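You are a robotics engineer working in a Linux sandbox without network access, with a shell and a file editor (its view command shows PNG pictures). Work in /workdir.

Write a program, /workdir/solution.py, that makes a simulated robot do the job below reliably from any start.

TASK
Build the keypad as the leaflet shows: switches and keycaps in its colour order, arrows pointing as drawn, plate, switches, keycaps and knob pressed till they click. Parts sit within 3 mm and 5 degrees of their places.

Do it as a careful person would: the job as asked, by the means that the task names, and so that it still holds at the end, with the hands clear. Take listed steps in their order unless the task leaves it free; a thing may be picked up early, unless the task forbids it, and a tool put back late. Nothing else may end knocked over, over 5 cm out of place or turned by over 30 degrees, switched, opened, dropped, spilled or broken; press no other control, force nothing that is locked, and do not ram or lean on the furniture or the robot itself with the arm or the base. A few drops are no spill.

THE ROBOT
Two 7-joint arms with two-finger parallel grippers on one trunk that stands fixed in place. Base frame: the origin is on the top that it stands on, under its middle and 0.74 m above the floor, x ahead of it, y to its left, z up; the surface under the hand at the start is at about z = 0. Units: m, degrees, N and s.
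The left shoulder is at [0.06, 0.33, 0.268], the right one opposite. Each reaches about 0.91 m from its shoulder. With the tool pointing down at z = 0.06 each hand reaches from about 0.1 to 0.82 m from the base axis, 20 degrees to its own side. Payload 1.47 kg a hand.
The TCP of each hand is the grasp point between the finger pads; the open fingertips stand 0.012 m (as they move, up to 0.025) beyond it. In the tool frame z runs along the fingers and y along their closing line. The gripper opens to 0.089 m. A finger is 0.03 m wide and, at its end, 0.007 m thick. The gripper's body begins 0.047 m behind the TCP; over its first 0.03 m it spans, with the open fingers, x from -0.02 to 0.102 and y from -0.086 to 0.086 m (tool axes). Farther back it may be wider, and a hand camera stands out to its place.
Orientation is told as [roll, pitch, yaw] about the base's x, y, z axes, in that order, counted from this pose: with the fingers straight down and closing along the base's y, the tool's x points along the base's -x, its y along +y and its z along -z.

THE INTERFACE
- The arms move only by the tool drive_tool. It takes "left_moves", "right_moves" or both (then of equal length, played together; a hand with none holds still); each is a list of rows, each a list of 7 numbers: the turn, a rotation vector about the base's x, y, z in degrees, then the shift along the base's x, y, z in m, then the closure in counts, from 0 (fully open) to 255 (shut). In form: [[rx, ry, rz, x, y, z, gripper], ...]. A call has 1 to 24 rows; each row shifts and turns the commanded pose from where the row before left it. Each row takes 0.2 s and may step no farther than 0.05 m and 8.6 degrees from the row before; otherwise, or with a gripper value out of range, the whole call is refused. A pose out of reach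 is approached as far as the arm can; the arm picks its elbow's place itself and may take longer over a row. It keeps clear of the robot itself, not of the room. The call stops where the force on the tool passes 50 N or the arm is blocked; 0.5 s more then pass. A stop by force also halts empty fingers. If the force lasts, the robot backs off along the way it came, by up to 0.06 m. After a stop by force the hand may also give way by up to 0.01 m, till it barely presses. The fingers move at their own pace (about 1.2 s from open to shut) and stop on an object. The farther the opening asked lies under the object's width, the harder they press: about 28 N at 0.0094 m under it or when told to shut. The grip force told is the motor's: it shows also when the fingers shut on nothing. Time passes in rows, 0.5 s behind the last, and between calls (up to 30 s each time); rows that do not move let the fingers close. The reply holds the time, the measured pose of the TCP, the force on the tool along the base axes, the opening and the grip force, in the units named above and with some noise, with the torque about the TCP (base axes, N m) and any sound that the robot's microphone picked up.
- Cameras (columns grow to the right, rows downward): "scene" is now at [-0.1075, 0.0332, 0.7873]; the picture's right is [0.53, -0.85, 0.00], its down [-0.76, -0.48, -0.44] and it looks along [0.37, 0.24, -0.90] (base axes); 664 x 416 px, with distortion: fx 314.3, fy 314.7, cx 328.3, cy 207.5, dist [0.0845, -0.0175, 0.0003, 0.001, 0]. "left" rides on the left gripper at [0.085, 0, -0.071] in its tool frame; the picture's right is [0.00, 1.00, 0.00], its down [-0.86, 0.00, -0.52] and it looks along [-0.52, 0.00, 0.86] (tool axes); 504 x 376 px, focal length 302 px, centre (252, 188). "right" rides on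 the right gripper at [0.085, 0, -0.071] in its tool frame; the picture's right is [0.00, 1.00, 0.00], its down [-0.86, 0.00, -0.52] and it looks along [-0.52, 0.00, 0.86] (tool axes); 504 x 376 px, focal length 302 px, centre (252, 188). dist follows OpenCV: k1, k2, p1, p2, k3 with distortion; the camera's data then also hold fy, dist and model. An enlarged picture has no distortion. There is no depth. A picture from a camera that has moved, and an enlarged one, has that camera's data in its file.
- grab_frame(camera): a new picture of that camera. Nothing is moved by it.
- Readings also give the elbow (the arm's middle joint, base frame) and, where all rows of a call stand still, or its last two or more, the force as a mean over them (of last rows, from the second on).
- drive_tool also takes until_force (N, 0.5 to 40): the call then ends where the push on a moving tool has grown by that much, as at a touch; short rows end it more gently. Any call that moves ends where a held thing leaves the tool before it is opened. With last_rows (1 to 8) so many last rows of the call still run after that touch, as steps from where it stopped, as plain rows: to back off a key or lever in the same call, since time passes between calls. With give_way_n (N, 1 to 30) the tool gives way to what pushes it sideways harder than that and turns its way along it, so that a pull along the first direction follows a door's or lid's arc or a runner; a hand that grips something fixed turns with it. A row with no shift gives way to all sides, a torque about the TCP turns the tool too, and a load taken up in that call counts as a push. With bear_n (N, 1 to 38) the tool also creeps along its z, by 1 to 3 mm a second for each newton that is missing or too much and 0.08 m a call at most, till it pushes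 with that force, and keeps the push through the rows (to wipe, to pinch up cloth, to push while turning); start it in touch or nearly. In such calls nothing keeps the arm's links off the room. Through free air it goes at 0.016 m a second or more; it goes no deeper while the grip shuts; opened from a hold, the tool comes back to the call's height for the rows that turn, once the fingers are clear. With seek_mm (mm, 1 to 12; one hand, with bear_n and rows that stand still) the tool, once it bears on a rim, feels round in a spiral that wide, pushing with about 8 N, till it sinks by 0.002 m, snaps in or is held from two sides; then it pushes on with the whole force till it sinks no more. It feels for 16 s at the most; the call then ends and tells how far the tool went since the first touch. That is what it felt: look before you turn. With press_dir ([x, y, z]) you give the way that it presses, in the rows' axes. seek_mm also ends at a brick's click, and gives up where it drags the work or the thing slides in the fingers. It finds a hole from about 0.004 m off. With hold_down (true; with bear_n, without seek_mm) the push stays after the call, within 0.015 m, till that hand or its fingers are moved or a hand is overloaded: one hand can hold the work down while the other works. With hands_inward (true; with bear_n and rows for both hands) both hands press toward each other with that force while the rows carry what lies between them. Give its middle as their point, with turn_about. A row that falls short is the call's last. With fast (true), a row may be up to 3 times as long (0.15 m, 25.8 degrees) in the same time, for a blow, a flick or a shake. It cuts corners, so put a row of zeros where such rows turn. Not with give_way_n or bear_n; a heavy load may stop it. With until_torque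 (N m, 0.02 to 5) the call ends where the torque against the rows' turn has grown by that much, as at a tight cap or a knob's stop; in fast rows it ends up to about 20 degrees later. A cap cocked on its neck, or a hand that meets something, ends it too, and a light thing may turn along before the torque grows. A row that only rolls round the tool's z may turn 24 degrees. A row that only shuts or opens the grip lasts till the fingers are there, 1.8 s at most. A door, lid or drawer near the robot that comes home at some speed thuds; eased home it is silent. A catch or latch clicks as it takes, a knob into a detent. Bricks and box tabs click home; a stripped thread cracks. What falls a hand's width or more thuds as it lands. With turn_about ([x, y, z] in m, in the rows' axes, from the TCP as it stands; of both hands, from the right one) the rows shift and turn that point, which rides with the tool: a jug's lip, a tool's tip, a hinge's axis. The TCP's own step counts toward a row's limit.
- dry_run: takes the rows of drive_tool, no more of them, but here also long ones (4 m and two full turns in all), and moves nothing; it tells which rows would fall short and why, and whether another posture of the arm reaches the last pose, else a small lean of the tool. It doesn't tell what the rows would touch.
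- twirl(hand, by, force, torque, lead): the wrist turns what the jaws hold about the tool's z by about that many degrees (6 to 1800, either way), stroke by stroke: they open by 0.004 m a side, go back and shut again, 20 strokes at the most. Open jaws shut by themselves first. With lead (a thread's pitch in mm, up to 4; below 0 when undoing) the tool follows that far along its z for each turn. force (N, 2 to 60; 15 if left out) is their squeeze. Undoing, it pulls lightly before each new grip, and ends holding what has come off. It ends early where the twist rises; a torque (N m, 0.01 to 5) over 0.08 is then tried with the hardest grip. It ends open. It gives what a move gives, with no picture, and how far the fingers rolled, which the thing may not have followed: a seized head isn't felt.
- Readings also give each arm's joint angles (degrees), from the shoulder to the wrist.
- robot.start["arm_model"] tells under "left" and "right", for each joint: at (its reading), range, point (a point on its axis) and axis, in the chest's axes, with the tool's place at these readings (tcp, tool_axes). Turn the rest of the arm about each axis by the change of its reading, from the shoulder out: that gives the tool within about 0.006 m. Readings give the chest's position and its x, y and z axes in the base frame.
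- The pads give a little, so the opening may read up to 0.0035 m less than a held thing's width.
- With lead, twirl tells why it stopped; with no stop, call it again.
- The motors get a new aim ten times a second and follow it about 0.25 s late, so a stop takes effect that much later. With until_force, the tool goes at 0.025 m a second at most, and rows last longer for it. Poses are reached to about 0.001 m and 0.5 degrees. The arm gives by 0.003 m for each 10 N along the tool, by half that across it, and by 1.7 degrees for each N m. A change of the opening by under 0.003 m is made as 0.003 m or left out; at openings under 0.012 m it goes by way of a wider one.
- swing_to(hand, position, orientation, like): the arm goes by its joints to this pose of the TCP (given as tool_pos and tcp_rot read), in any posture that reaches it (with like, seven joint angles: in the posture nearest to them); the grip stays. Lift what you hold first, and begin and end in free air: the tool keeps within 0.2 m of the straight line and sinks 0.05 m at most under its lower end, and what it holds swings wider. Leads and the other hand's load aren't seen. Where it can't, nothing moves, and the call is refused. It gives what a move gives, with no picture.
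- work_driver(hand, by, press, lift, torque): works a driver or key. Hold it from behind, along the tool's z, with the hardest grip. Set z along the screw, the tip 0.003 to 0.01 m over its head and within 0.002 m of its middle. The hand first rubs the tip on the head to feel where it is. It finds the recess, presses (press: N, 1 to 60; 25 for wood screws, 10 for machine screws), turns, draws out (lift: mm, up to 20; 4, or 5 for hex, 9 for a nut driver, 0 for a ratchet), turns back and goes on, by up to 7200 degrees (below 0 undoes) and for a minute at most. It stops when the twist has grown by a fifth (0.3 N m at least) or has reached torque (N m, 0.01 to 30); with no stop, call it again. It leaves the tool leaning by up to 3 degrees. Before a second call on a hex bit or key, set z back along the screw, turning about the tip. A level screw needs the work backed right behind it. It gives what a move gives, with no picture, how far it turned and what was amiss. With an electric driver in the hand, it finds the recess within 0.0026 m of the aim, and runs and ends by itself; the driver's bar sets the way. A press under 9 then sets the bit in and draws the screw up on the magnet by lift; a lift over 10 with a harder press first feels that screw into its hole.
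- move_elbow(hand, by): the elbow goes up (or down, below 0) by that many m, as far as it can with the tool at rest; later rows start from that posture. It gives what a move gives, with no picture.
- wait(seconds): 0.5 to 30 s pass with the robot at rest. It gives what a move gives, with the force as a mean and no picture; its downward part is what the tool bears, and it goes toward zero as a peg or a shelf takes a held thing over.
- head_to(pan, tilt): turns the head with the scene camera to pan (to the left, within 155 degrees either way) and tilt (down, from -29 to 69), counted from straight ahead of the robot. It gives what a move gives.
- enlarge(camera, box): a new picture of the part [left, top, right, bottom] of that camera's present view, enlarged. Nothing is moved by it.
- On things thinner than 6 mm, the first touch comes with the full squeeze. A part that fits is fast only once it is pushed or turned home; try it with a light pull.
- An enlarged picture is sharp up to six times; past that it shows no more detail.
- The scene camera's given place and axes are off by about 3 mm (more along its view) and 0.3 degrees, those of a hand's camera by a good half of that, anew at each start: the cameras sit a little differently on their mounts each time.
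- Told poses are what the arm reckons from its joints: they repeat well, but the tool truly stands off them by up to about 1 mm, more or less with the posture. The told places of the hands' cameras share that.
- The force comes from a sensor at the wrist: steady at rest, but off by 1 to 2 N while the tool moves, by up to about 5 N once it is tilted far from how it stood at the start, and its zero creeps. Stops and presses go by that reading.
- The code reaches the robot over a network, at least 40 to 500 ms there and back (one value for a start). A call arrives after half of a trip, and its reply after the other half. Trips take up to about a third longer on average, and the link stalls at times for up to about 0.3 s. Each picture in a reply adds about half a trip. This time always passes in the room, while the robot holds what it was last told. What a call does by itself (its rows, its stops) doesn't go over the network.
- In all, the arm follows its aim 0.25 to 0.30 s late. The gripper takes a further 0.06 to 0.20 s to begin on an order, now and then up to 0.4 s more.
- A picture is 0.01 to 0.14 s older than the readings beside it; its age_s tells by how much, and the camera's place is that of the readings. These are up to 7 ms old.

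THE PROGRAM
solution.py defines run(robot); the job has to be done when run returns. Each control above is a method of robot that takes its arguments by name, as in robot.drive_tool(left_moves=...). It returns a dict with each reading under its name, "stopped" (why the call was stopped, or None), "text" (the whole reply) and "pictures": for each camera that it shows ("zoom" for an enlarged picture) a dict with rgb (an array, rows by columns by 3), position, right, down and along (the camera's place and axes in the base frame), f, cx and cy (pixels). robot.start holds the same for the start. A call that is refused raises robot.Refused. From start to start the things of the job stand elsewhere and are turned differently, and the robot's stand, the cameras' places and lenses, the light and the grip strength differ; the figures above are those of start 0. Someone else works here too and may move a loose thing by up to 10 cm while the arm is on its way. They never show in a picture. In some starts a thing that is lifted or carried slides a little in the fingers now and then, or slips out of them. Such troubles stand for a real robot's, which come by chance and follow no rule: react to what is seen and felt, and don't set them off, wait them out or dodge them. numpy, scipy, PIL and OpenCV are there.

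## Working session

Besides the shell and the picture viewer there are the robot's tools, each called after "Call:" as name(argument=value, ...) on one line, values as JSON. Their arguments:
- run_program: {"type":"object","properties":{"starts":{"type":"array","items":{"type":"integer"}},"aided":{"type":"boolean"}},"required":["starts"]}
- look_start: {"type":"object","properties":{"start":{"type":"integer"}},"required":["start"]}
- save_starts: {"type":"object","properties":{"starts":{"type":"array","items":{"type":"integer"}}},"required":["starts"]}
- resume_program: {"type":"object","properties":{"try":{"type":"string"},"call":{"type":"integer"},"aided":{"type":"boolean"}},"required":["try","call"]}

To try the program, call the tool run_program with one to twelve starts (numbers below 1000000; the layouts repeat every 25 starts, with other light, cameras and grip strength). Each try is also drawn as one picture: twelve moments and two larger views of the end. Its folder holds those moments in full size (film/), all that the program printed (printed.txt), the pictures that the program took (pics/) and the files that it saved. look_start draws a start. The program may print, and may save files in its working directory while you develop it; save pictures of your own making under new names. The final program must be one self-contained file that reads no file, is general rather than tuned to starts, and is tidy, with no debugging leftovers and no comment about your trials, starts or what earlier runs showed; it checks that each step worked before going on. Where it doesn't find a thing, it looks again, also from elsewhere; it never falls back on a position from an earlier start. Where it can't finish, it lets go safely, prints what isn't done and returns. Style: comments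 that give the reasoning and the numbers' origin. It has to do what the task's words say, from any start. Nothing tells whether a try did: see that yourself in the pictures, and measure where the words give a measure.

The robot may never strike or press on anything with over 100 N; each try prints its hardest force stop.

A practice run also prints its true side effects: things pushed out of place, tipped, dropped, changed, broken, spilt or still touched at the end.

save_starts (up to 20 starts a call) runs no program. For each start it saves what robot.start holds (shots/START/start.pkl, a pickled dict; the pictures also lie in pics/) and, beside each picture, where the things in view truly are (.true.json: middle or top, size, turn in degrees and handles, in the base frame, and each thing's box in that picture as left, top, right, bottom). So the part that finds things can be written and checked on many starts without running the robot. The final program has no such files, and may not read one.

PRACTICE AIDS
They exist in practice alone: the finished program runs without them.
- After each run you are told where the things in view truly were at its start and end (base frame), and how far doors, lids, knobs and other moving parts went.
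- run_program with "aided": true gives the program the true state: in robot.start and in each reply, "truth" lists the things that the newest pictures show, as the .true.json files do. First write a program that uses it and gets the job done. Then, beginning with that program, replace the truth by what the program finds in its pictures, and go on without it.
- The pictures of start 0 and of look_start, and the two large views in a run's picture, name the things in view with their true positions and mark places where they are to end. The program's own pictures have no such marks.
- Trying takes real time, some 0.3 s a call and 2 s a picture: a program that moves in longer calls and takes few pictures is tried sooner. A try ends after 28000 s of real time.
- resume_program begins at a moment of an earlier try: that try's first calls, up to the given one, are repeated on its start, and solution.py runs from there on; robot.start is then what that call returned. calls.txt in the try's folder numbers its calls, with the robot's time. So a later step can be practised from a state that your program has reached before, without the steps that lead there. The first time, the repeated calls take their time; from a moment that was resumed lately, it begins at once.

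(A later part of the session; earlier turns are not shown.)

Call:
run_program(starts=[137,138,139,140,141,142,143,144,145,146,147,148])

```text
start 137: the program ran to its end; ended at 762 s after 538 calls; force stops 0; side effects: none; picture: runs/078_start137/film.png
truly, at the start (base frame, m): keypad case middle [0.228, 0.16, 0.01], turned -168.0 degrees; keypad board middle [0.187, 0.05, 0.015], turned 54.0 degrees; switch plate middle [0.304, -0.008, 0.017], turned -94.0 degrees; red key switch middle [0.097, 0.224, 0.008], turned -173.0 degrees; blue key switch middle [0.477, 0.125, 0.008], turned -168.0 degrees; yellow key switch middle [0.311, 0.45, 0.008], turned 155.0 degrees; green keycap middle [0.41, 0.455, 0.006], turned -162.0 degrees; orange keycap middle [0.335, 0.199, 0.006], turned 83.0 degrees; purple keycap middle [0.102, 0.179, 0.006], turned 49.0 degrees; teal keycap middle [0.311, 0.329, 0.012], turned -25.0 degrees; volume knob middle [0.396, 0.177, 0.008], turned -28.0 degrees; leaflet middle [0.603, 0.138, 0.133], turned -91.0 degrees; plate holder middle [0.304, -0.008, 0.007], turned -94.0 degrees; phone case pack middle [0.798, -0.034, 0.248], turned -90.0 degrees; switch holder middle [0.341, 0.339, 0.003], turned -90.0 degrees; scrap tray middle [0.36, -0.19, 0.013], turned -90.0 degrees
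truly, at the end (base frame, m): keypad case middle [0.228, 0.159, 0.01], turned -168.0 degrees; keypad board middle [0.228, 0.159, 0.022], turned -168.0 degrees; switch plate middle [0.228, 0.159, 0.019], turned -168.0 degrees; brown key switch middle [0.235, 0.161, 0.024], turned -168.0 degrees; green keycap middle [0.272, 0.169, 0.033], turned -168.0 degrees; orange keycap middle [0.254, 0.165, 0.033], turned 102.0 degrees; purple keycap middle [0.235, 0.161, 0.033], turned -168.0 degrees; teal keycap middle [0.216, 0.157, 0.033], turned -168.0 degrees; volume knob middle [0.189, 0.151, 0.03], turned 119.0 degrees; clear dome middle [0.395, -0.503, 0.026], turned -90.0 degrees; camera parts holder middle [0.33, -0.545, 0.003], turned -90.0 degrees; switch holder middle [0.341, 0.339, 0.003], turned -90.0 degrees; leaflet middle [0.599, -0.4, 0.133], turned -90.0 degrees; new lens middle [0.25, -0.23, 0.012], turned -90.0 degrees

start 138: the program ran to its end; ended at 616 s after 462 calls; force stops 0; side effects: none; picture: runs/078_start138/film.png
truly, at the start (base frame, m): keypad case middle [0.305, 0.16, 0.01], turned 26.0 degrees; keypad board middle [0.139, 0.008, 0.014], turned -28.0 degrees; switch plate middle [0.276, -0.006, 0.017], turned -84.0 degrees; red key switch middle [0.415, 0.161, 0.008], turned -85.0 degrees; blue key switch middle [0.164, 0.341, 0.008], turned 72.0 degrees; brown key switch middle [0.182, 0.153, 0.008], turned -165.0 degrees; yellow key switch middle [0.446, 0.028, 0.008], turned 99.0 degrees; orange keycap middle [0.503, 0.422, 0.006], turned 120.0 degrees; purple keycap middle [0.154, 0.244, 0.006], turned 88.0 degrees; teal keycap middle [0.286, 0.33, 0.012], turned -149.0 degrees; volume knob middle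 [0.174, -0.083, 0.014], turned 13.0 degrees; switch holder middle [0.32, 0.337, 0.003], turned -90.0 degrees; leaflet middle [0.605, 0.159, 0.133], turned -91.0 degrees; phone case pack middle [0.798, -0.033, 0.248], turned -90.0 degrees; earphone pack middle [0.788, -0.187, 0.248], turned -90.0 degrees; plate holder middle [0.276, -0.006, 0.007], turned -84.0 degrees
truly, at the end (base frame, m): keypad case middle [0.306, 0.16, 0.01], turned 26.0 degrees; keypad board middle [0.305, 0.16, 0.022], turned 26.0 degrees; switch plate middle [0.306, 0.16, 0.019], turned 26.0 degrees; red key switch middle [0.265, 0.14, 0.024], turned 116.0 degrees; brown key switch middle [0.299, 0.157, 0.024], turned -153.0 degrees; yellow key switch middle [0.316, 0.165, 0.024], turned 26.0 degrees; green keycap middle [0.265, 0.14, 0.033], turned 26.0 degrees; orange keycap middle [0.282, 0.148, 0.033], turned -154.0 degrees; purple keycap middle [0.299, 0.157, 0.033], turned 26.0 degrees; teal keycap middle [0.316, 0.165, 0.033], turned 26.0 degrees; volume knob middle [0.341, 0.178, 0.03], turned 42.0 degrees; clear dome middle [0.395, -0.503, 0.026], turned -90.0 degrees; switch holder middle [0.32, 0.338, 0.003], turned -90.0 degrees; camera parts holder middle [0.33, -0.545, 0.003], turned -90.0 degrees; leaflet middle [0.605, 0.159, 0.133], turned -91.0 degrees; leaflet middle [0.599, -0.4, 0.133], turned -90.0 degrees

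start 139: the program ran to its end; ended at 1013 s after 622 calls; force stops 0; side effects: none; picture: runs/078_start139/film.png
truly, at the start (base frame, m): keypad case middle [0.231, 0.071, 0.01], turned 81.0 degrees; keypad board middle [0.347, -0.155, 0.016], turned -180.0 degrees; switch plate middle [0.235, -0.116, 0.017], turned -86.0 degrees; brown key switch middle [0.154, 0.098, 0.008], turned -180.0 degrees; yellow key switch middle [0.162, 0.188, 0.008], turned 111.0 degrees; green keycap middle [0.33, -0.001, 0.006], turned 37.0 degrees; orange keycap middle [0.382, 0.299, 0.009], turned -91.0 degrees; purple keycap middle [0.266, 0.382, 0.006], turned 105.0 degrees; teal keycap middle [0.348, 0.083, 0.006], turned -71.0 degrees; volume knob middle [0.333, 0.162, 0.014], turned 139.0 degrees; leaflet middle [0.549, 0.07, 0.133], turned -90.0 degrees; switch holder middle [0.324, 0.227, 0.003], turned -91.0 degrees; plate holder middle [0.235, -0.116, 0.007], turned -86.0 degrees; phone case pack middle [0.748, -0.133, 0.248], turned -90.0 degrees
truly, at the end (base frame, m): keypad case middle [0.231, 0.071, 0.01], turned 81.0 degrees; keypad board middle [0.231, 0.072, 0.022], turned 81.0 degrees; switch plate middle [0.231, 0.071, 0.019], turned 81.0 degrees; red key switch middle [0.224, 0.027, 0.024], turned -99.0 degrees; blue key switch middle [0.227, 0.045, 0.024], turned -99.0 degrees; brown key switch middle [0.23, 0.064, 0.024], turned -99.0 degrees; yellow key switch middle [0.233, 0.083, 0.024], turned -98.0 degrees; green keycap middle [0.224, 0.027, 0.033], turned 81.0 degrees; orange keycap middle [0.227, 0.045, 0.033], turned 81.0 degrees; purple keycap middle [0.23, 0.064, 0.033], turned 81.0 degrees; teal keycap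 middle [0.233, 0.083, 0.033], turned 81.0 degrees; volume knob middle [0.237, 0.111, 0.03], turned -52.0 degrees; clear dome middle [0.345, -0.603, 0.026], turned -90.0 degrees; leaflet middle [0.549, -0.5, 0.133], turned -90.0 degrees; camera parts holder middle [0.28, -0.645, 0.003], turned -90.0 degrees; new lens middle [0.2, -0.33, 0.012], turned -90.0 degrees

start 140: the program ran to its end; ended at 992 s after 669 calls; force stops 0; side effects: none; picture: runs/078_start140/film.png
truly, at the start (base frame, m): keypad case middle [0.276, 0.116, 0.01], turned -105.0 degrees; keypad board middle [0.127, 0.147, 0.01], turned -99.0 degrees; switch plate middle [0.309, -0.064, 0.017], turned -89.0 degrees; red key switch middle [0.218, 0.276, 0.014], turned -161.0 degrees; blue key switch middle [0.289, 0.245, 0.014], turned 5.0 degrees; brown key switch middle [0.169, 0.0, 0.008], turned -22.0 degrees; yellow key switch middle [0.329, 0.409, 0.008], turned -153.0 degrees; green keycap middle [0.179, 0.162, 0.006], turned 122.0 degrees; orange keycap middle [0.298, 0.318, 0.012], turned 105.0 degrees; purple keycap middle [0.43, 0.377, 0.006], turned 17.0 degrees; volume knob middle [0.376, 0.262, 0.014], turned 37.0 degrees; leaflet middle [0.538, 0.11, 0.133], turned -91.0 degrees; plate holder middle [0.309, -0.064, 0.007], turned -89.0 degrees; phone case pack middle [0.748, -0.084, 0.248], turned -90.0 degrees; card reader pack middle [0.745, 0.07, 0.488], turned -90.0 degrees; switch holder middle [0.27, 0.287, 0.003], turned -90.0 degrees
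truly, at the end (base frame, m): keypad case middle [0.274, 0.123, 0.01], turned -105.0 degrees; keypad board middle [0.273, 0.123, 0.022], turned -105.0 degrees; switch plate middle [0.274, 0.123, 0.019], turned -105.0 degrees; red key switch middle [0.285, 0.167, 0.024], turned 75.0 degrees; blue key switch middle [0.28, 0.148, 0.024], turned -15.0 degrees; brown key switch middle [0.276, 0.13, 0.024], turned -15.0 degrees; green keycap middle [0.285, 0.167, 0.033], turned -105.0 degrees; orange keycap middle [0.28, 0.148, 0.033], turned 75.0 degrees; purple keycap middle [0.276, 0.13, 0.033], turned -105.0 degrees; teal keycap middle [0.271, 0.111, 0.033], turned -105.0 degrees; volume knob middle [0.263, 0.084, 0.03], turned 149.0 degrees; clear dome middle [0.345, -0.553, 0.026], turned -90.0 degrees; camera parts holder middle [0.28, -0.595, 0.003], turned -90.0 degrees; leaflet middle [0.549, -0.45, 0.133], turned -90.0 degrees; new lens middle [0.2, -0.28, 0.012], turned -90.0 degrees; switch holder middle [0.27, 0.287, 0.003], turned -90.0 degrees

start 141: the program ran to its end; ended at 874 s after 576 calls; force stops 0; side effects: none; picture: runs/078_start141/film.png
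truly, at the start (base frame, m): keypad case middle [0.239, 0.133, 0.01], turned 9.0 degrees; keypad board middle [0.197, -0.041, 0.015], turned -93.0 degrees; switch plate middle [0.312, -0.001, 0.017], turned -88.0 degrees; red key switch middle [0.427, 0.13, 0.008], turned 149.0 degrees; blue key switch middle [0.194, 0.237, 0.007], turned -33.0 degrees; brown key switch middle [0.197, 0.194, 0.008], turned -111.0 degrees; yellow key switch middle [0.431, 0.185, 0.008], turned -82.0 degrees; green keycap middle [0.35, 0.205, 0.006], turned 88.0 degrees; orange keycap middle [0.405, 0.47, 0.006], turned 49.0 degrees; purple keycap middle [0.099, 0.199, 0.006], turned 47.0 degrees; teal keycap middle [0.246, 0.349, 0.012], turned -107.0 degrees; volume knob middle [0.478, -0.039, 0.008], turned -97.0 degrees; leaflet middle [0.602, 0.212, 0.133], turned -89.0 degrees; plate holder middle [0.312, -0.001, 0.007], turned -88.0 degrees; phone case pack middle [0.798, -0.034, 0.248], turned -90.0 degrees; scrap tray middle [0.36, -0.19, 0.013], turned -90.0 degrees
truly, at the end (base frame, m): keypad case middle [0.239, 0.132, 0.01], turned 9.0 degrees; switch plate middle [0.239, 0.132, 0.019], turned 9.0 degrees; yellow key switch middle [0.251, 0.134, 0.024], turned 99.0 degrees; green keycap middle [0.195, 0.125, 0.033], turned 9.0 degrees; orange keycap middle [0.214, 0.128, 0.033], turned 99.0 degrees; purple keycap middle [0.233, 0.131, 0.033], turned 9.0 degrees; teal keycap middle [0.251, 0.134, 0.033], turned 9.0 degrees; volume knob middle [0.279, 0.139, 0.03], turned -127.0 degrees; clear dome middle [0.395, -0.503, 0.026], turned -90.0 degrees; camera parts holder middle [0.33, -0.545, 0.003], turned -90.0 degrees; leaflet middle [0.599, -0.4, 0.133],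 turned -90.0 degrees; new lens middle [0.25, -0.23, 0.012], turned -90.0 degrees; switch holder middle [0.303, 0.315, 0.003], turned -93.0 degrees

start 142: the program ran to its end; ended at 685 s after 498 calls; force stops 0; side effects: none; picture: runs/078_start142/film.png
truly, at the start (base frame, m): keypad case middle [0.403, 0.162, 0.01], turned 164.0 degrees; keypad board middle [0.228, 0.067, 0.018], turned -86.0 degrees; switch plate middle [0.32, -0.01, 0.017], turned -90.0 degrees; blue key switch middle [0.288, 0.245, 0.008], turned -46.0 degrees; brown key switch middle [0.238, 0.262, 0.008], turned -133.0 degrees; yellow key switch middle [0.352, 0.24, 0.008], turned 77.0 degrees; green keycap middle [0.174, 0.229, 0.006], turned 113.0 degrees; orange keycap middle [0.42, 0.429, 0.006], turned 20.0 degrees; purple keycap middle [0.213, 0.193, 0.006], turned 167.0 degrees; teal keycap middle [0.268, 0.162, 0.006], turned -87.0 degrees; volume knob middle [0.458, -0.023, 0.008], turned 97.0 degrees; leaflet middle [0.599, 0.17, 0.133], turned -90.0 degrees; plate holder middle [0.32, -0.01, 0.007], turned -90.0 degrees; switch holder middle [0.278, 0.382, 0.003], turned -88.0 degrees; scrap tray middle [0.36, -0.19, 0.013], turned -90.0 degrees; card reader pack middle [0.795, 0.12, 0.488], turned -90.0 degrees
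truly, at the end (base frame, m): keypad case middle [0.4, 0.158, 0.01], turned 119.0 degrees; keypad board middle [0.4, 0.159, 0.022], turned 119.0 degrees; switch plate middle [0.4, 0.158, 0.019], turned 119.0 degrees; blue key switch middle [0.412, 0.136, 0.024], turned 29.0 degrees; brown key switch middle [0.403, 0.152, 0.024], turned 29.0 degrees; yellow key switch middle [0.394, 0.169, 0.024], turned 119.0 degrees; green keycap middle [0.422, 0.119, 0.033], turned 119.0 degrees; orange keycap middle [0.412, 0.136, 0.033], turned -61.0 degrees; purple keycap middle [0.403, 0.152, 0.033], turned 119.0 degrees; teal keycap middle [0.394, 0.169, 0.033], turned 119.0 degrees; volume knob middle [0.381, 0.194, 0.03], turned -38.0 degrees; clear dome middle [0.395, -0.503, 0.026], turned -90.0 degrees; camera parts holder middle [0.33, -0.545, 0.003], turned -90.0 degrees; leaflet middle [0.599, -0.4, 0.133], turned -90.0 degrees; switch holder middle [0.278, 0.382, 0.003], turned -88.0 degrees; new lens middle [0.25, -0.23, 0.012], turned -90.0 degrees

start 143: the program ran to its end; ended at 792 s after 571 calls; force stops 0; side effects: none; picture: runs/078_start143/film.png
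truly, at the start (base frame, m): keypad case middle [0.257, 0.078, 0.01], turned -93.0 degrees; keypad board middle [0.125, 0.059, 0.01], turned 92.0 degrees; switch plate middle [0.347, -0.117, 0.017], turned -93.0 degrees; red key switch middle [0.168, 0.182, 0.008], turned -121.0 degrees; blue key switch middle [0.141, -0.052, 0.008], turned 83.0 degrees; brown key switch middle [0.42, 0.052, 0.008], turned -39.0 degrees; yellow key switch middle [0.46, 0.336, 0.008], turned 6.0 degrees; green keycap middle [0.154, 0.068, 0.006], turned -3.0 degrees; orange keycap middle [0.315, -0.002, 0.006], turned 163.0 degrees; purple keycap middle [0.369, 0.103, 0.006], turned -119.0 degrees; teal keycap middle [0.445, 0.122, 0.006], turned -147.0 degrees; volume knob middle [0.174, -0.098, 0.008], turned -167.0 degrees; leaflet middle [0.599, 0.07, 0.133], turned -90.0 degrees; plate holder middle [0.347, -0.117, 0.007], turned -93.0 degrees; switch holder middle [0.32, 0.237, 0.003], turned -90.0 degrees; phone case pack middle [0.798, -0.134, 0.248], turned -90.0 degrees
truly, at the end (base frame, m): keypad case middle [0.257, 0.078, 0.01], turned -94.0 degrees; keypad board middle [0.257, 0.078, 0.022], turned -94.0 degrees; switch plate middle [0.257, 0.078, 0.019], turned -94.0 degrees; yellow key switch middle [0.257, 0.066, 0.024], turned -3.0 degrees; green keycap middle [0.26, 0.123, 0.033], turned -94.0 degrees; orange keycap middle [0.259, 0.104, 0.033], turned -4.0 degrees; purple keycap middle [0.258, 0.085, 0.033], turned -94.0 degrees; teal keycap middle [0.257, 0.066, 0.033], turned -93.0 degrees; volume knob middle [0.255, 0.038, 0.03], turned -111.0 degrees; clear dome middle [0.395, -0.603, 0.026], turned -90.0 degrees; camera parts holder middle [0.33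, -0.645, 0.003], turned -90.0 degrees; new lens middle [0.25, -0.33, 0.012], turned -90.0 degrees; leaflet middle [0.598, -0.5, 0.133], turned -90.0 degrees; scrap tray middle [0.36, -0.29, 0.013], turned -90.0 degrees; switch holder middle [0.32, 0.237, 0.003], turned -90.0 degrees

start 144: the program ran to its end; ended at 921 s after 539 calls; force stops 0; side effects: none; picture: runs/078_start144/film.png
truly, at the start (base frame, m): keypad case middle [0.242, 0.169, 0.01], turned 18.0 degrees; keypad board middle [0.23, -0.088, 0.016], turned 176.0 degrees; switch plate middle [0.317, -0.021, 0.017], turned -83.0 degrees; red key switch middle [0.11, 0.212, 0.008], turned 91.0 degrees; blue key switch middle [0.464, 0.401, 0.008], turned -94.0 degrees; brown key switch middle [0.321, 0.318, 0.014], turned 92.0 degrees; yellow key switch middle [0.118, 0.112, 0.008], turned 77.0 degrees; green keycap middle [0.363, 0.146, 0.006], turned -45.0 degrees; orange keycap middle [0.4, 0.229, 0.006], turned -77.0 degrees; purple keycap middle [0.464, 0.27, 0.006], turned -80.0 degrees; volume knob middle [0.408, 0.17, 0.008], turned -54.0 degrees; leaflet middle [0.595, 0.139, 0.133], turned -90.0 degrees; switch holder middle [0.32, 0.337, 0.003], turned -90.0 degrees; plate holder middle [0.317, -0.021, 0.007], turned -83.0 degrees; phone case pack middle [0.798, -0.034, 0.248], turned -90.0 degrees; scrap tray middle [0.36, -0.19, 0.013], turned -90.0 degrees
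truly, at the end (base frame, m): keypad case middle [0.235, 0.167, 0.01], turned 22.0 degrees; keypad board middle [0.235, 0.167, 0.022], turned 22.0 degrees; switch plate middle [0.235, 0.167, 0.019], turned 22.0 degrees; red key switch middle [0.193, 0.15, 0.024], turned -158.0 degrees; yellow key switch middle [0.246, 0.171, 0.024], turned 112.0 degrees; green keycap middle [0.193, 0.15, 0.033], turned 22.0 degrees; orange keycap middle [0.211, 0.157, 0.033], turned 112.0 degrees; purple keycap middle [0.228, 0.164, 0.033], turned 22.0 degrees; teal keycap middle [0.246, 0.171, 0.033], turned 22.0 degrees; volume knob middle [0.272, 0.182, 0.03], turned 96.0 degrees; switch holder middle [0.32, 0.337, 0.003], turned -90.0 degrees; clear dome middle [0.395, -0.503, 0.026], turned -90.0 degrees; camera parts holder middle [0.33, -0.545, 0.003], turned -90.0 degrees; leaflet middle [0.599, -0.4, 0.133], turned -90.0 degrees; leaflet middle [0.595, 0.139, 0.133], turned -90.0 degrees; new lens middle [0.25, -0.23, 0.012], turned -90.0 degrees

start 145: the program ran to its end; ended at 616 s after 455 calls; force stops 0; side effects: none; picture: runs/078_start145/film.png
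truly, at the start (base frame, m): keypad case middle [0.189, 0.167, 0.01], turned -141.0 degrees; keypad board middle [0.198, 0.004, 0.019], turned 13.0 degrees; switch plate middle [0.32, -0.01, 0.017], turned -90.0 degrees; red key switch middle [0.394, 0.153, 0.008], turned 25.0 degrees; blue key switch middle [0.323, 0.466, 0.008], turned 64.0 degrees; brown key switch middle [0.303, 0.424, 0.007], turned 26.0 degrees; yellow key switch middle [0.395, 0.335, 0.014], turned -156.0 degrees; green keycap middle [0.458, 0.356, 0.006], turned -177.0 degrees; orange keycap middle [0.279, 0.455, 0.006], turned -49.0 degrees; purple keycap middle [0.358, 0.109, 0.006], turned 156.0 degrees; teal keycap middle [0.415, 0.242, 0.006], turned -11.0 degrees; volume knob middle [0.064, 0.07, 0.008], turned -95.0 degrees; leaflet middle [0.599, 0.17, 0.133], turned -90.0 degrees; switch holder middle [0.32, 0.337, 0.003], turned -90.0 degrees; plate holder middle [0.32, -0.01, 0.007], turned -90.0 degrees; phone case pack middle [0.798, -0.034, 0.248], turned -90.0 degrees
truly, at the end (base frame, m): keypad case middle [0.191, 0.169, 0.01], turned -142.0 degrees; keypad board middle [0.191, 0.17, 0.022], turned -142.0 degrees; switch plate middle [0.191, 0.169, 0.019], turned -142.0 degrees; red key switch middle [0.226, 0.197, 0.024], turned 38.0 degrees; green keycap middle [0.226, 0.197, 0.033], turned -142.0 degrees; orange keycap middle [0.211, 0.185, 0.033], turned -141.0 degrees; purple keycap middle [0.196, 0.174, 0.033], turned -142.0 degrees; teal keycap middle [0.181, 0.162, 0.033], turned -141.0 degrees; volume knob middle [0.159, 0.145, 0.03], turned -80.0 degrees; switch holder middle [0.32, 0.337, 0.003], turned -90.0 degrees; clear dome middle [0.395, -0.503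, 0.026], turned -90.0 degrees; camera parts holder middle [0.33, -0.545, 0.003], turned -90.0 degrees; leaflet middle [0.599, -0.4, 0.133], turned -90.0 degrees; leaflet middle [0.599, 0.17, 0.133], turned -90.0 degrees; new lens middle [0.25, -0.23, 0.012], turned -90.0 degrees

start 146: the program ran to its end; ended at 802 s after 551 calls; force stops 0; side effects: none; picture: runs/078_start146/film.png
truly, at the start (base frame, m): keypad case middle [0.31, 0.215, 0.01], turned -89.0 degrees; keypad board middle [0.139, 0.241, 0.01], turned -17.0 degrees; switch plate middle [0.289, 0.047, 0.017], turned -92.0 degrees; blue key switch middle [0.234, 0.252, 0.008], turned -31.0 degrees; brown key switch middle [0.374, 0.177, 0.008], turned 120.0 degrees; yellow key switch middle [0.409, 0.216, 0.008], turned 137.0 degrees; green keycap middle [0.14, 0.074, 0.006], turned -11.0 degrees; orange keycap middle [0.175, 0.308, 0.006], turned -159.0 degrees; purple keycap middle [0.303, 0.52, 0.006], turned -50.0 degrees; volume knob middle [0.371, 0.298, 0.008], turned -160.0 degrees; plate holder middle [0.289, 0.047, 0.007], turned -92.0 degrees; switch holder middle [0.311, 0.426, 0.003], turned -80.0 degrees; scrap tray middle [0.36, -0.14, 0.013], turned -90.0 degrees; leaflet middle [0.577, 0.278, 0.133], turned -94.0 degrees; new lens middle [0.25, -0.18, 0.012], turned -90.0 degrees; phone case pack middle [0.798, 0.017, 0.248], turned -90.0 degrees
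truly, at the end (base frame, m): keypad case middle [0.31, 0.215, 0.01], turned -90.0 degrees; keypad board middle [0.31, 0.215, 0.022], turned -90.0 degrees; switch plate middle [0.31, 0.215, 0.019], turned -90.0 degrees; blue key switch middle [0.31, 0.241, 0.024], turned -90.0 degrees; brown key switch middle [0.31, 0.222, 0.024], turned -89.0 degrees; yellow key switch middle [0.31, 0.203, 0.024], turned -180.0 degrees; green keycap middle [0.31, 0.26, 0.033], turned -89.0 degrees; orange keycap middle [0.31, 0.241, 0.033], turned 90.0 degrees; purple keycap middle [0.31, 0.222, 0.033], turned -89.0 degrees; teal keycap middle [0.31, 0.203, 0.033], turned -89.0 degrees; volume knob middle [0.31, 0.175, 0.03], turned -92.0 degrees; clear dome middle [0.395, -0.453, 0.026], turned -90.0 degrees; camera parts holder middle [0.33, -0.495, 0.003], turned -90.0 degrees; switch holder middle [0.311, 0.426, 0.003], turned -80.0 degrees; leaflet middle [0.599, -0.35, 0.133], turned -90.0 degrees; leaflet middle [0.577, 0.278, 0.133], turned -94.0 degrees

start 147: the program ran to its end; ended at 777 s after 571 calls; force stops 0; side effects: none; picture: runs/078_start147/film.png
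truly, at the start (base frame, m): keypad case middle [0.346, 0.225, 0.01], turned -42.0 degrees; keypad board middle [0.201, 0.135, 0.016], turned -98.0 degrees; switch plate middle [0.315, 0.062, 0.017], turned -89.0 degrees; red key switch middle [0.45, 0.2, 0.008], turned 115.0 degrees; blue key switch middle [0.232, 0.279, 0.008], turned 61.0 degrees; brown key switch middle [0.336, 0.482, 0.008], turned 133.0 degrees; green keycap middle [0.431, 0.529, 0.006], turned -174.0 degrees; orange keycap middle [0.334, 0.406, 0.012], turned 132.0 degrees; teal keycap middle [0.162, 0.347, 0.006], turned 146.0 degrees; volume knob middle [0.133, 0.056, 0.008], turned 78.0 degrees; phone case pack middle [0.798, 0.016, 0.248], turned -90.0 degrees; holder pack middle [0.8, 0.016, 0.488], turned -90.0 degrees; switch holder middle [0.32, 0.379, 0.003], turned -90.0 degrees; earphone pack middle [0.788, -0.137, 0.248], turned -90.0 degrees; plate holder middle [0.315, 0.062, 0.007], turned -89.0 degrees; scrap tray middle [0.36, -0.14, 0.013], turned -90.0 degrees
truly, at the end (base frame, m): keypad case middle [0.347, 0.226, 0.01], turned -42.0 degrees; keypad board middle [0.347, 0.226, 0.022], turned -42.0 degrees; switch plate middle [0.347, 0.226, 0.019], turned -42.0 degrees; yellow key switch middle [0.356, 0.217, 0.024], turned -42.0 degrees; green keycap middle [0.313, 0.255, 0.033], turned -42.0 degrees; orange keycap middle [0.327, 0.243, 0.033], turned 139.0 degrees; purple keycap middle [0.342, 0.23, 0.033], turned -42.0 degrees; teal keycap middle [0.356, 0.217, 0.033], turned -42.0 degrees; volume knob middle [0.376, 0.199, 0.03], turned 128.0 degrees; clear dome middle [0.395, -0.453, 0.026], turned -90.0 degrees; camera parts holder middle [0.33, -0.495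, 0.003], turned -90.0 degrees; switch holder middle [0.32, 0.379, 0.003], turned -90.0 degrees; leaflet middle [0.599, -0.35, 0.133], turned -90.0 degrees; leaflet middle [0.58, 0.272, 0.133], turned -91.0 degrees

start 148: the program ran to its end; ended at 1648 s after 648 calls; force stops 0; side effects: none; picture: runs/078_start148/film.png
truly, at the start (base frame, m): keypad case middle [0.329, 0.244, 0.01], turned 30.0 degrees; keypad board middle [0.18, 0.335, 0.014], turned -174.0 degrees; switch plate middle [0.326, 0.022, 0.017], turned -94.0 degrees; red key switch middle [0.144, 0.112, 0.008], turned -80.0 degrees; blue key switch middle [0.142, 0.213, 0.008], turned 142.0 degrees; brown key switch middle [0.337, 0.52, 0.008], turned 26.0 degrees; yellow key switch middle [0.225, 0.147, 0.008], turned 87.0 degrees; green keycap middle [0.449, 0.281, 0.006], turned -52.0 degrees; orange keycap middle [0.484, 0.514, 0.006], turned 106.0 degrees; purple keycap middle [0.393, 0.431, 0.012], turned 87.0 degrees; volume knob middle [0.193, 0.242, 0.008], turned 134.0 degrees; plate holder middle [0.326, 0.022, 0.007], turned -94.0 degrees; leaflet middle [0.591, 0.23, 0.133], turned -93.0 degrees; scrap tray middle [0.36, -0.14, 0.013], turned -90.0 degrees; switch holder middle [0.315, 0.384, 0.003], turned -90.0 degrees; new lens middle [0.25, -0.18, 0.012], turned -90.0 degrees
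truly, at the end (base frame, m): keypad case middle [0.426, 0.195, 0.01], turned -92.0 degrees; keypad board middle [0.426, 0.194, 0.022], turned -91.0 degrees; switch plate middle [0.426, 0.195, 0.019], turned -92.0 degrees; red key switch middle [0.144, 0.112, 0.008], turned -80.0 degrees; blue key switch middle [0.142, 0.213, 0.008], turned 142.0 degrees; brown key switch middle [0.337, 0.52, 0.008], turned 26.0 degrees; yellow key switch middle [0.225, 0.147, 0.008], turned 87.0 degrees; green keycap middle [0.449, 0.281, 0.006], turned -52.0 degrees; orange keycap middle [0.484, 0.514, 0.006], turned 106.0 degrees; purple keycap middle [0.393, 0.431, 0.012], turned 87.0 degrees; volume knob middle [0.193, 0.242, 0.008], turned 134.0 degrees; clear dome middle [0.395, -0.453, 0.026], turned -90.0 degrees; camera parts holder middle [0.33, -0.495, 0.003], turned -90.0 degrees; switch holder middle [0.315, 0.384, 0.003], turned -90.0 degrees; leaflet middle [0.599, -0.35, 0.133], turned -90.0 degrees; leaflet middle [0.591, 0.23, 0.133], turned -93.0 degrees
Stopped: the case is nowhere to be seen. Not built in: plate, red switch, blue switch, brown switch, yellow switch, green keycap, orange keycap, purple keycap, teal keycap, knob
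```

```bash
cd /workdir; ls runs/078_start148/pics/*.png | sed 's/.*\///; s/.png//' | tr '\n' ' '; awk '{print $4}' runs/078_start148/calls.txt | sort | uniq -c; for s in 137 138 139 140 141 142 143 144 145 146 147; do echo -n "$s:[$(cat runs/078_start$s/printed.txt)] "; done
```

```text
000_left 000_right 000_scene 010_zoom 011_left 017_zoom 018_left 023_zoom 024_left 025_zoom 027_zoom 030_zoom 031_zoom 033_zoom 034_zoom 035_zoom 036_zoom 042_zoom 043_zoom 045_zoom 046_zoom 051_zoom 059_zoom 070_zoom 071_zoom 076_zoom 077_zoom 082_zoom 097_zoom 104_zoom 114_zoom 124_zoom 125_zoom 127_zoom 137_zoom 138_zoom 142_zoom 152_zoom 155_zoom 158_zoom 173_left 179_left 183_left 187_zoom 188_zoom 189_zoom 191_zoom 192_zoom 197_zoom 204_zoom 218_zoom 219_zoom 225_zoom 226_zoom 230_zoom 231_zoom 236_left 242_left 246_left 249_zoom 254_zoom 262_zoom 263_zoom 265_zoom 273_zoom 274_zoom 278_zoom 279_zoom 288_zoom 289_zoom 291_zoom 304_left 309_left 313_left 317_zoom 341_zoom 347_left 353_left 357_left 360_zoom 361_zoom 362_zoom 364_zoom 365_zoom 369_zoom 374_zoom 378_zoom 383_zoom 388_zoom 392_zoom 397_left 403_left 406_zoom 407_zoom 408_zoom 409_zoom 411_zoom 415_zoom 419_zoom 424_zoom 429_zoom 433_zoom 438_zoom 443_zoom 449_zoom 464_left 469_left 473_left 476_zoom 477_zoom 478_zoom 480_zoom 481_zoom 485_zoom 489_zoom 494_zoom 499_left 504_left 507_zoom 508_zoom 509_zoom 511_zoom 512_zoom 516_zoom 520_zoom 524_zoom 529_left 534_left 538_left 541_zoom 542_zoom 543_zoom 544_zoom 545_zoom 550_zoom 554_zoom 558_zoom 563_zoom 568_zoom 572_zoom 577_left 581_left 584_zoom 585_zoom 586_zoom 587_zoom 589_zoom 593_zoom 597_zoom 601_zoom 606_zoom 611_zoom 615_zoom 622_left 627_left 631_left 634_zoom 635_zoom 636_zoom 641_zoom 645_zoom 649_zoom 653_zoom 657_zoom 663_zoom 667_zoom 671_zoom 676_left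 681_left 684_zoom 685_zoom 686_zoom 691_zoom 695_zoom 699_zoom 703_zoom 707_zoom     267 drive_tool
    205 dry_run
    142 enlarge
     32 grab_frame
      2 swing_to
137:[] 138:[] 139:[] 140:[] 141:[] 142:[] 143:[] 144:[] 145:[] 146:[] 147:[] 
```

View /workdir/runs/078_start148/film.png

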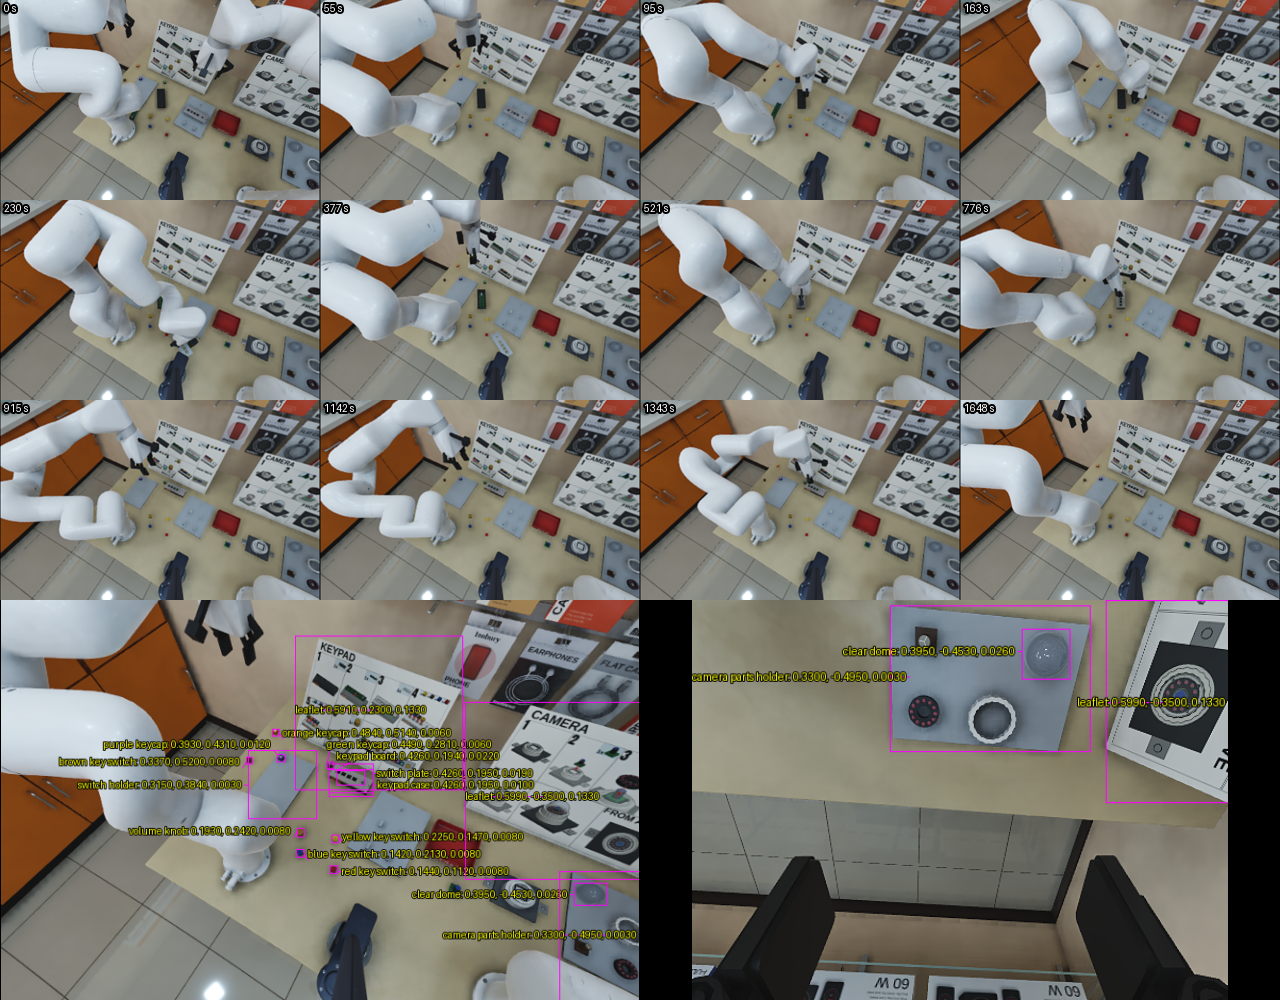

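```bash
cd /workdir && cat mont.py; python3 - <<'E'
import cv2,numpy as np
d='runs/078_start148/pics/'
names='152_zoom 155_zoom 158_zoom 179_left 187_zoom 197_zoom 204_zoom 218_zoom 225_zoom 226_zoom 230_zoom 231_zoom 242_left 249_zoom 254_zoom 262_zoom 263_zoom 265_zoom 273_zoom 274_zoom 278_zoom 279_zoom 288_zoom 289_zoom 291_zoom 309_left 317_zoom 341_zoom 353_left 360_zoom'.split()
ims=[]
for n in names:
    im=cv2.resize(cv2.imread(d+n+'.png'),(302,226),interpolation=cv2.INTER_AREA); cv2.putText(im,n,(3,16),0,.55,(0,255,255),2); ims.append(im)
cv2.imwrite('v.png',np.vstack([np.hstack(ims[i:i+6]) for i in range(0,30,6)]))
E
```

```text
import sys
from PIL import Image
out=sys.argv[1]; n=int(sys.argv[2]); fs=sys.argv[3:]
ims=[Image.open(f).convert('RGB') for f in fs]
w=max(i.width for i in ims); h=max(i.height for i in ims)
M=Image.new('RGB',(w*n,h*((len(ims)+n-1)//n)))
for k,i in enumerate(ims): M.paste(i,((k%n)*w,(k//n)*h))
M.save(out)
```

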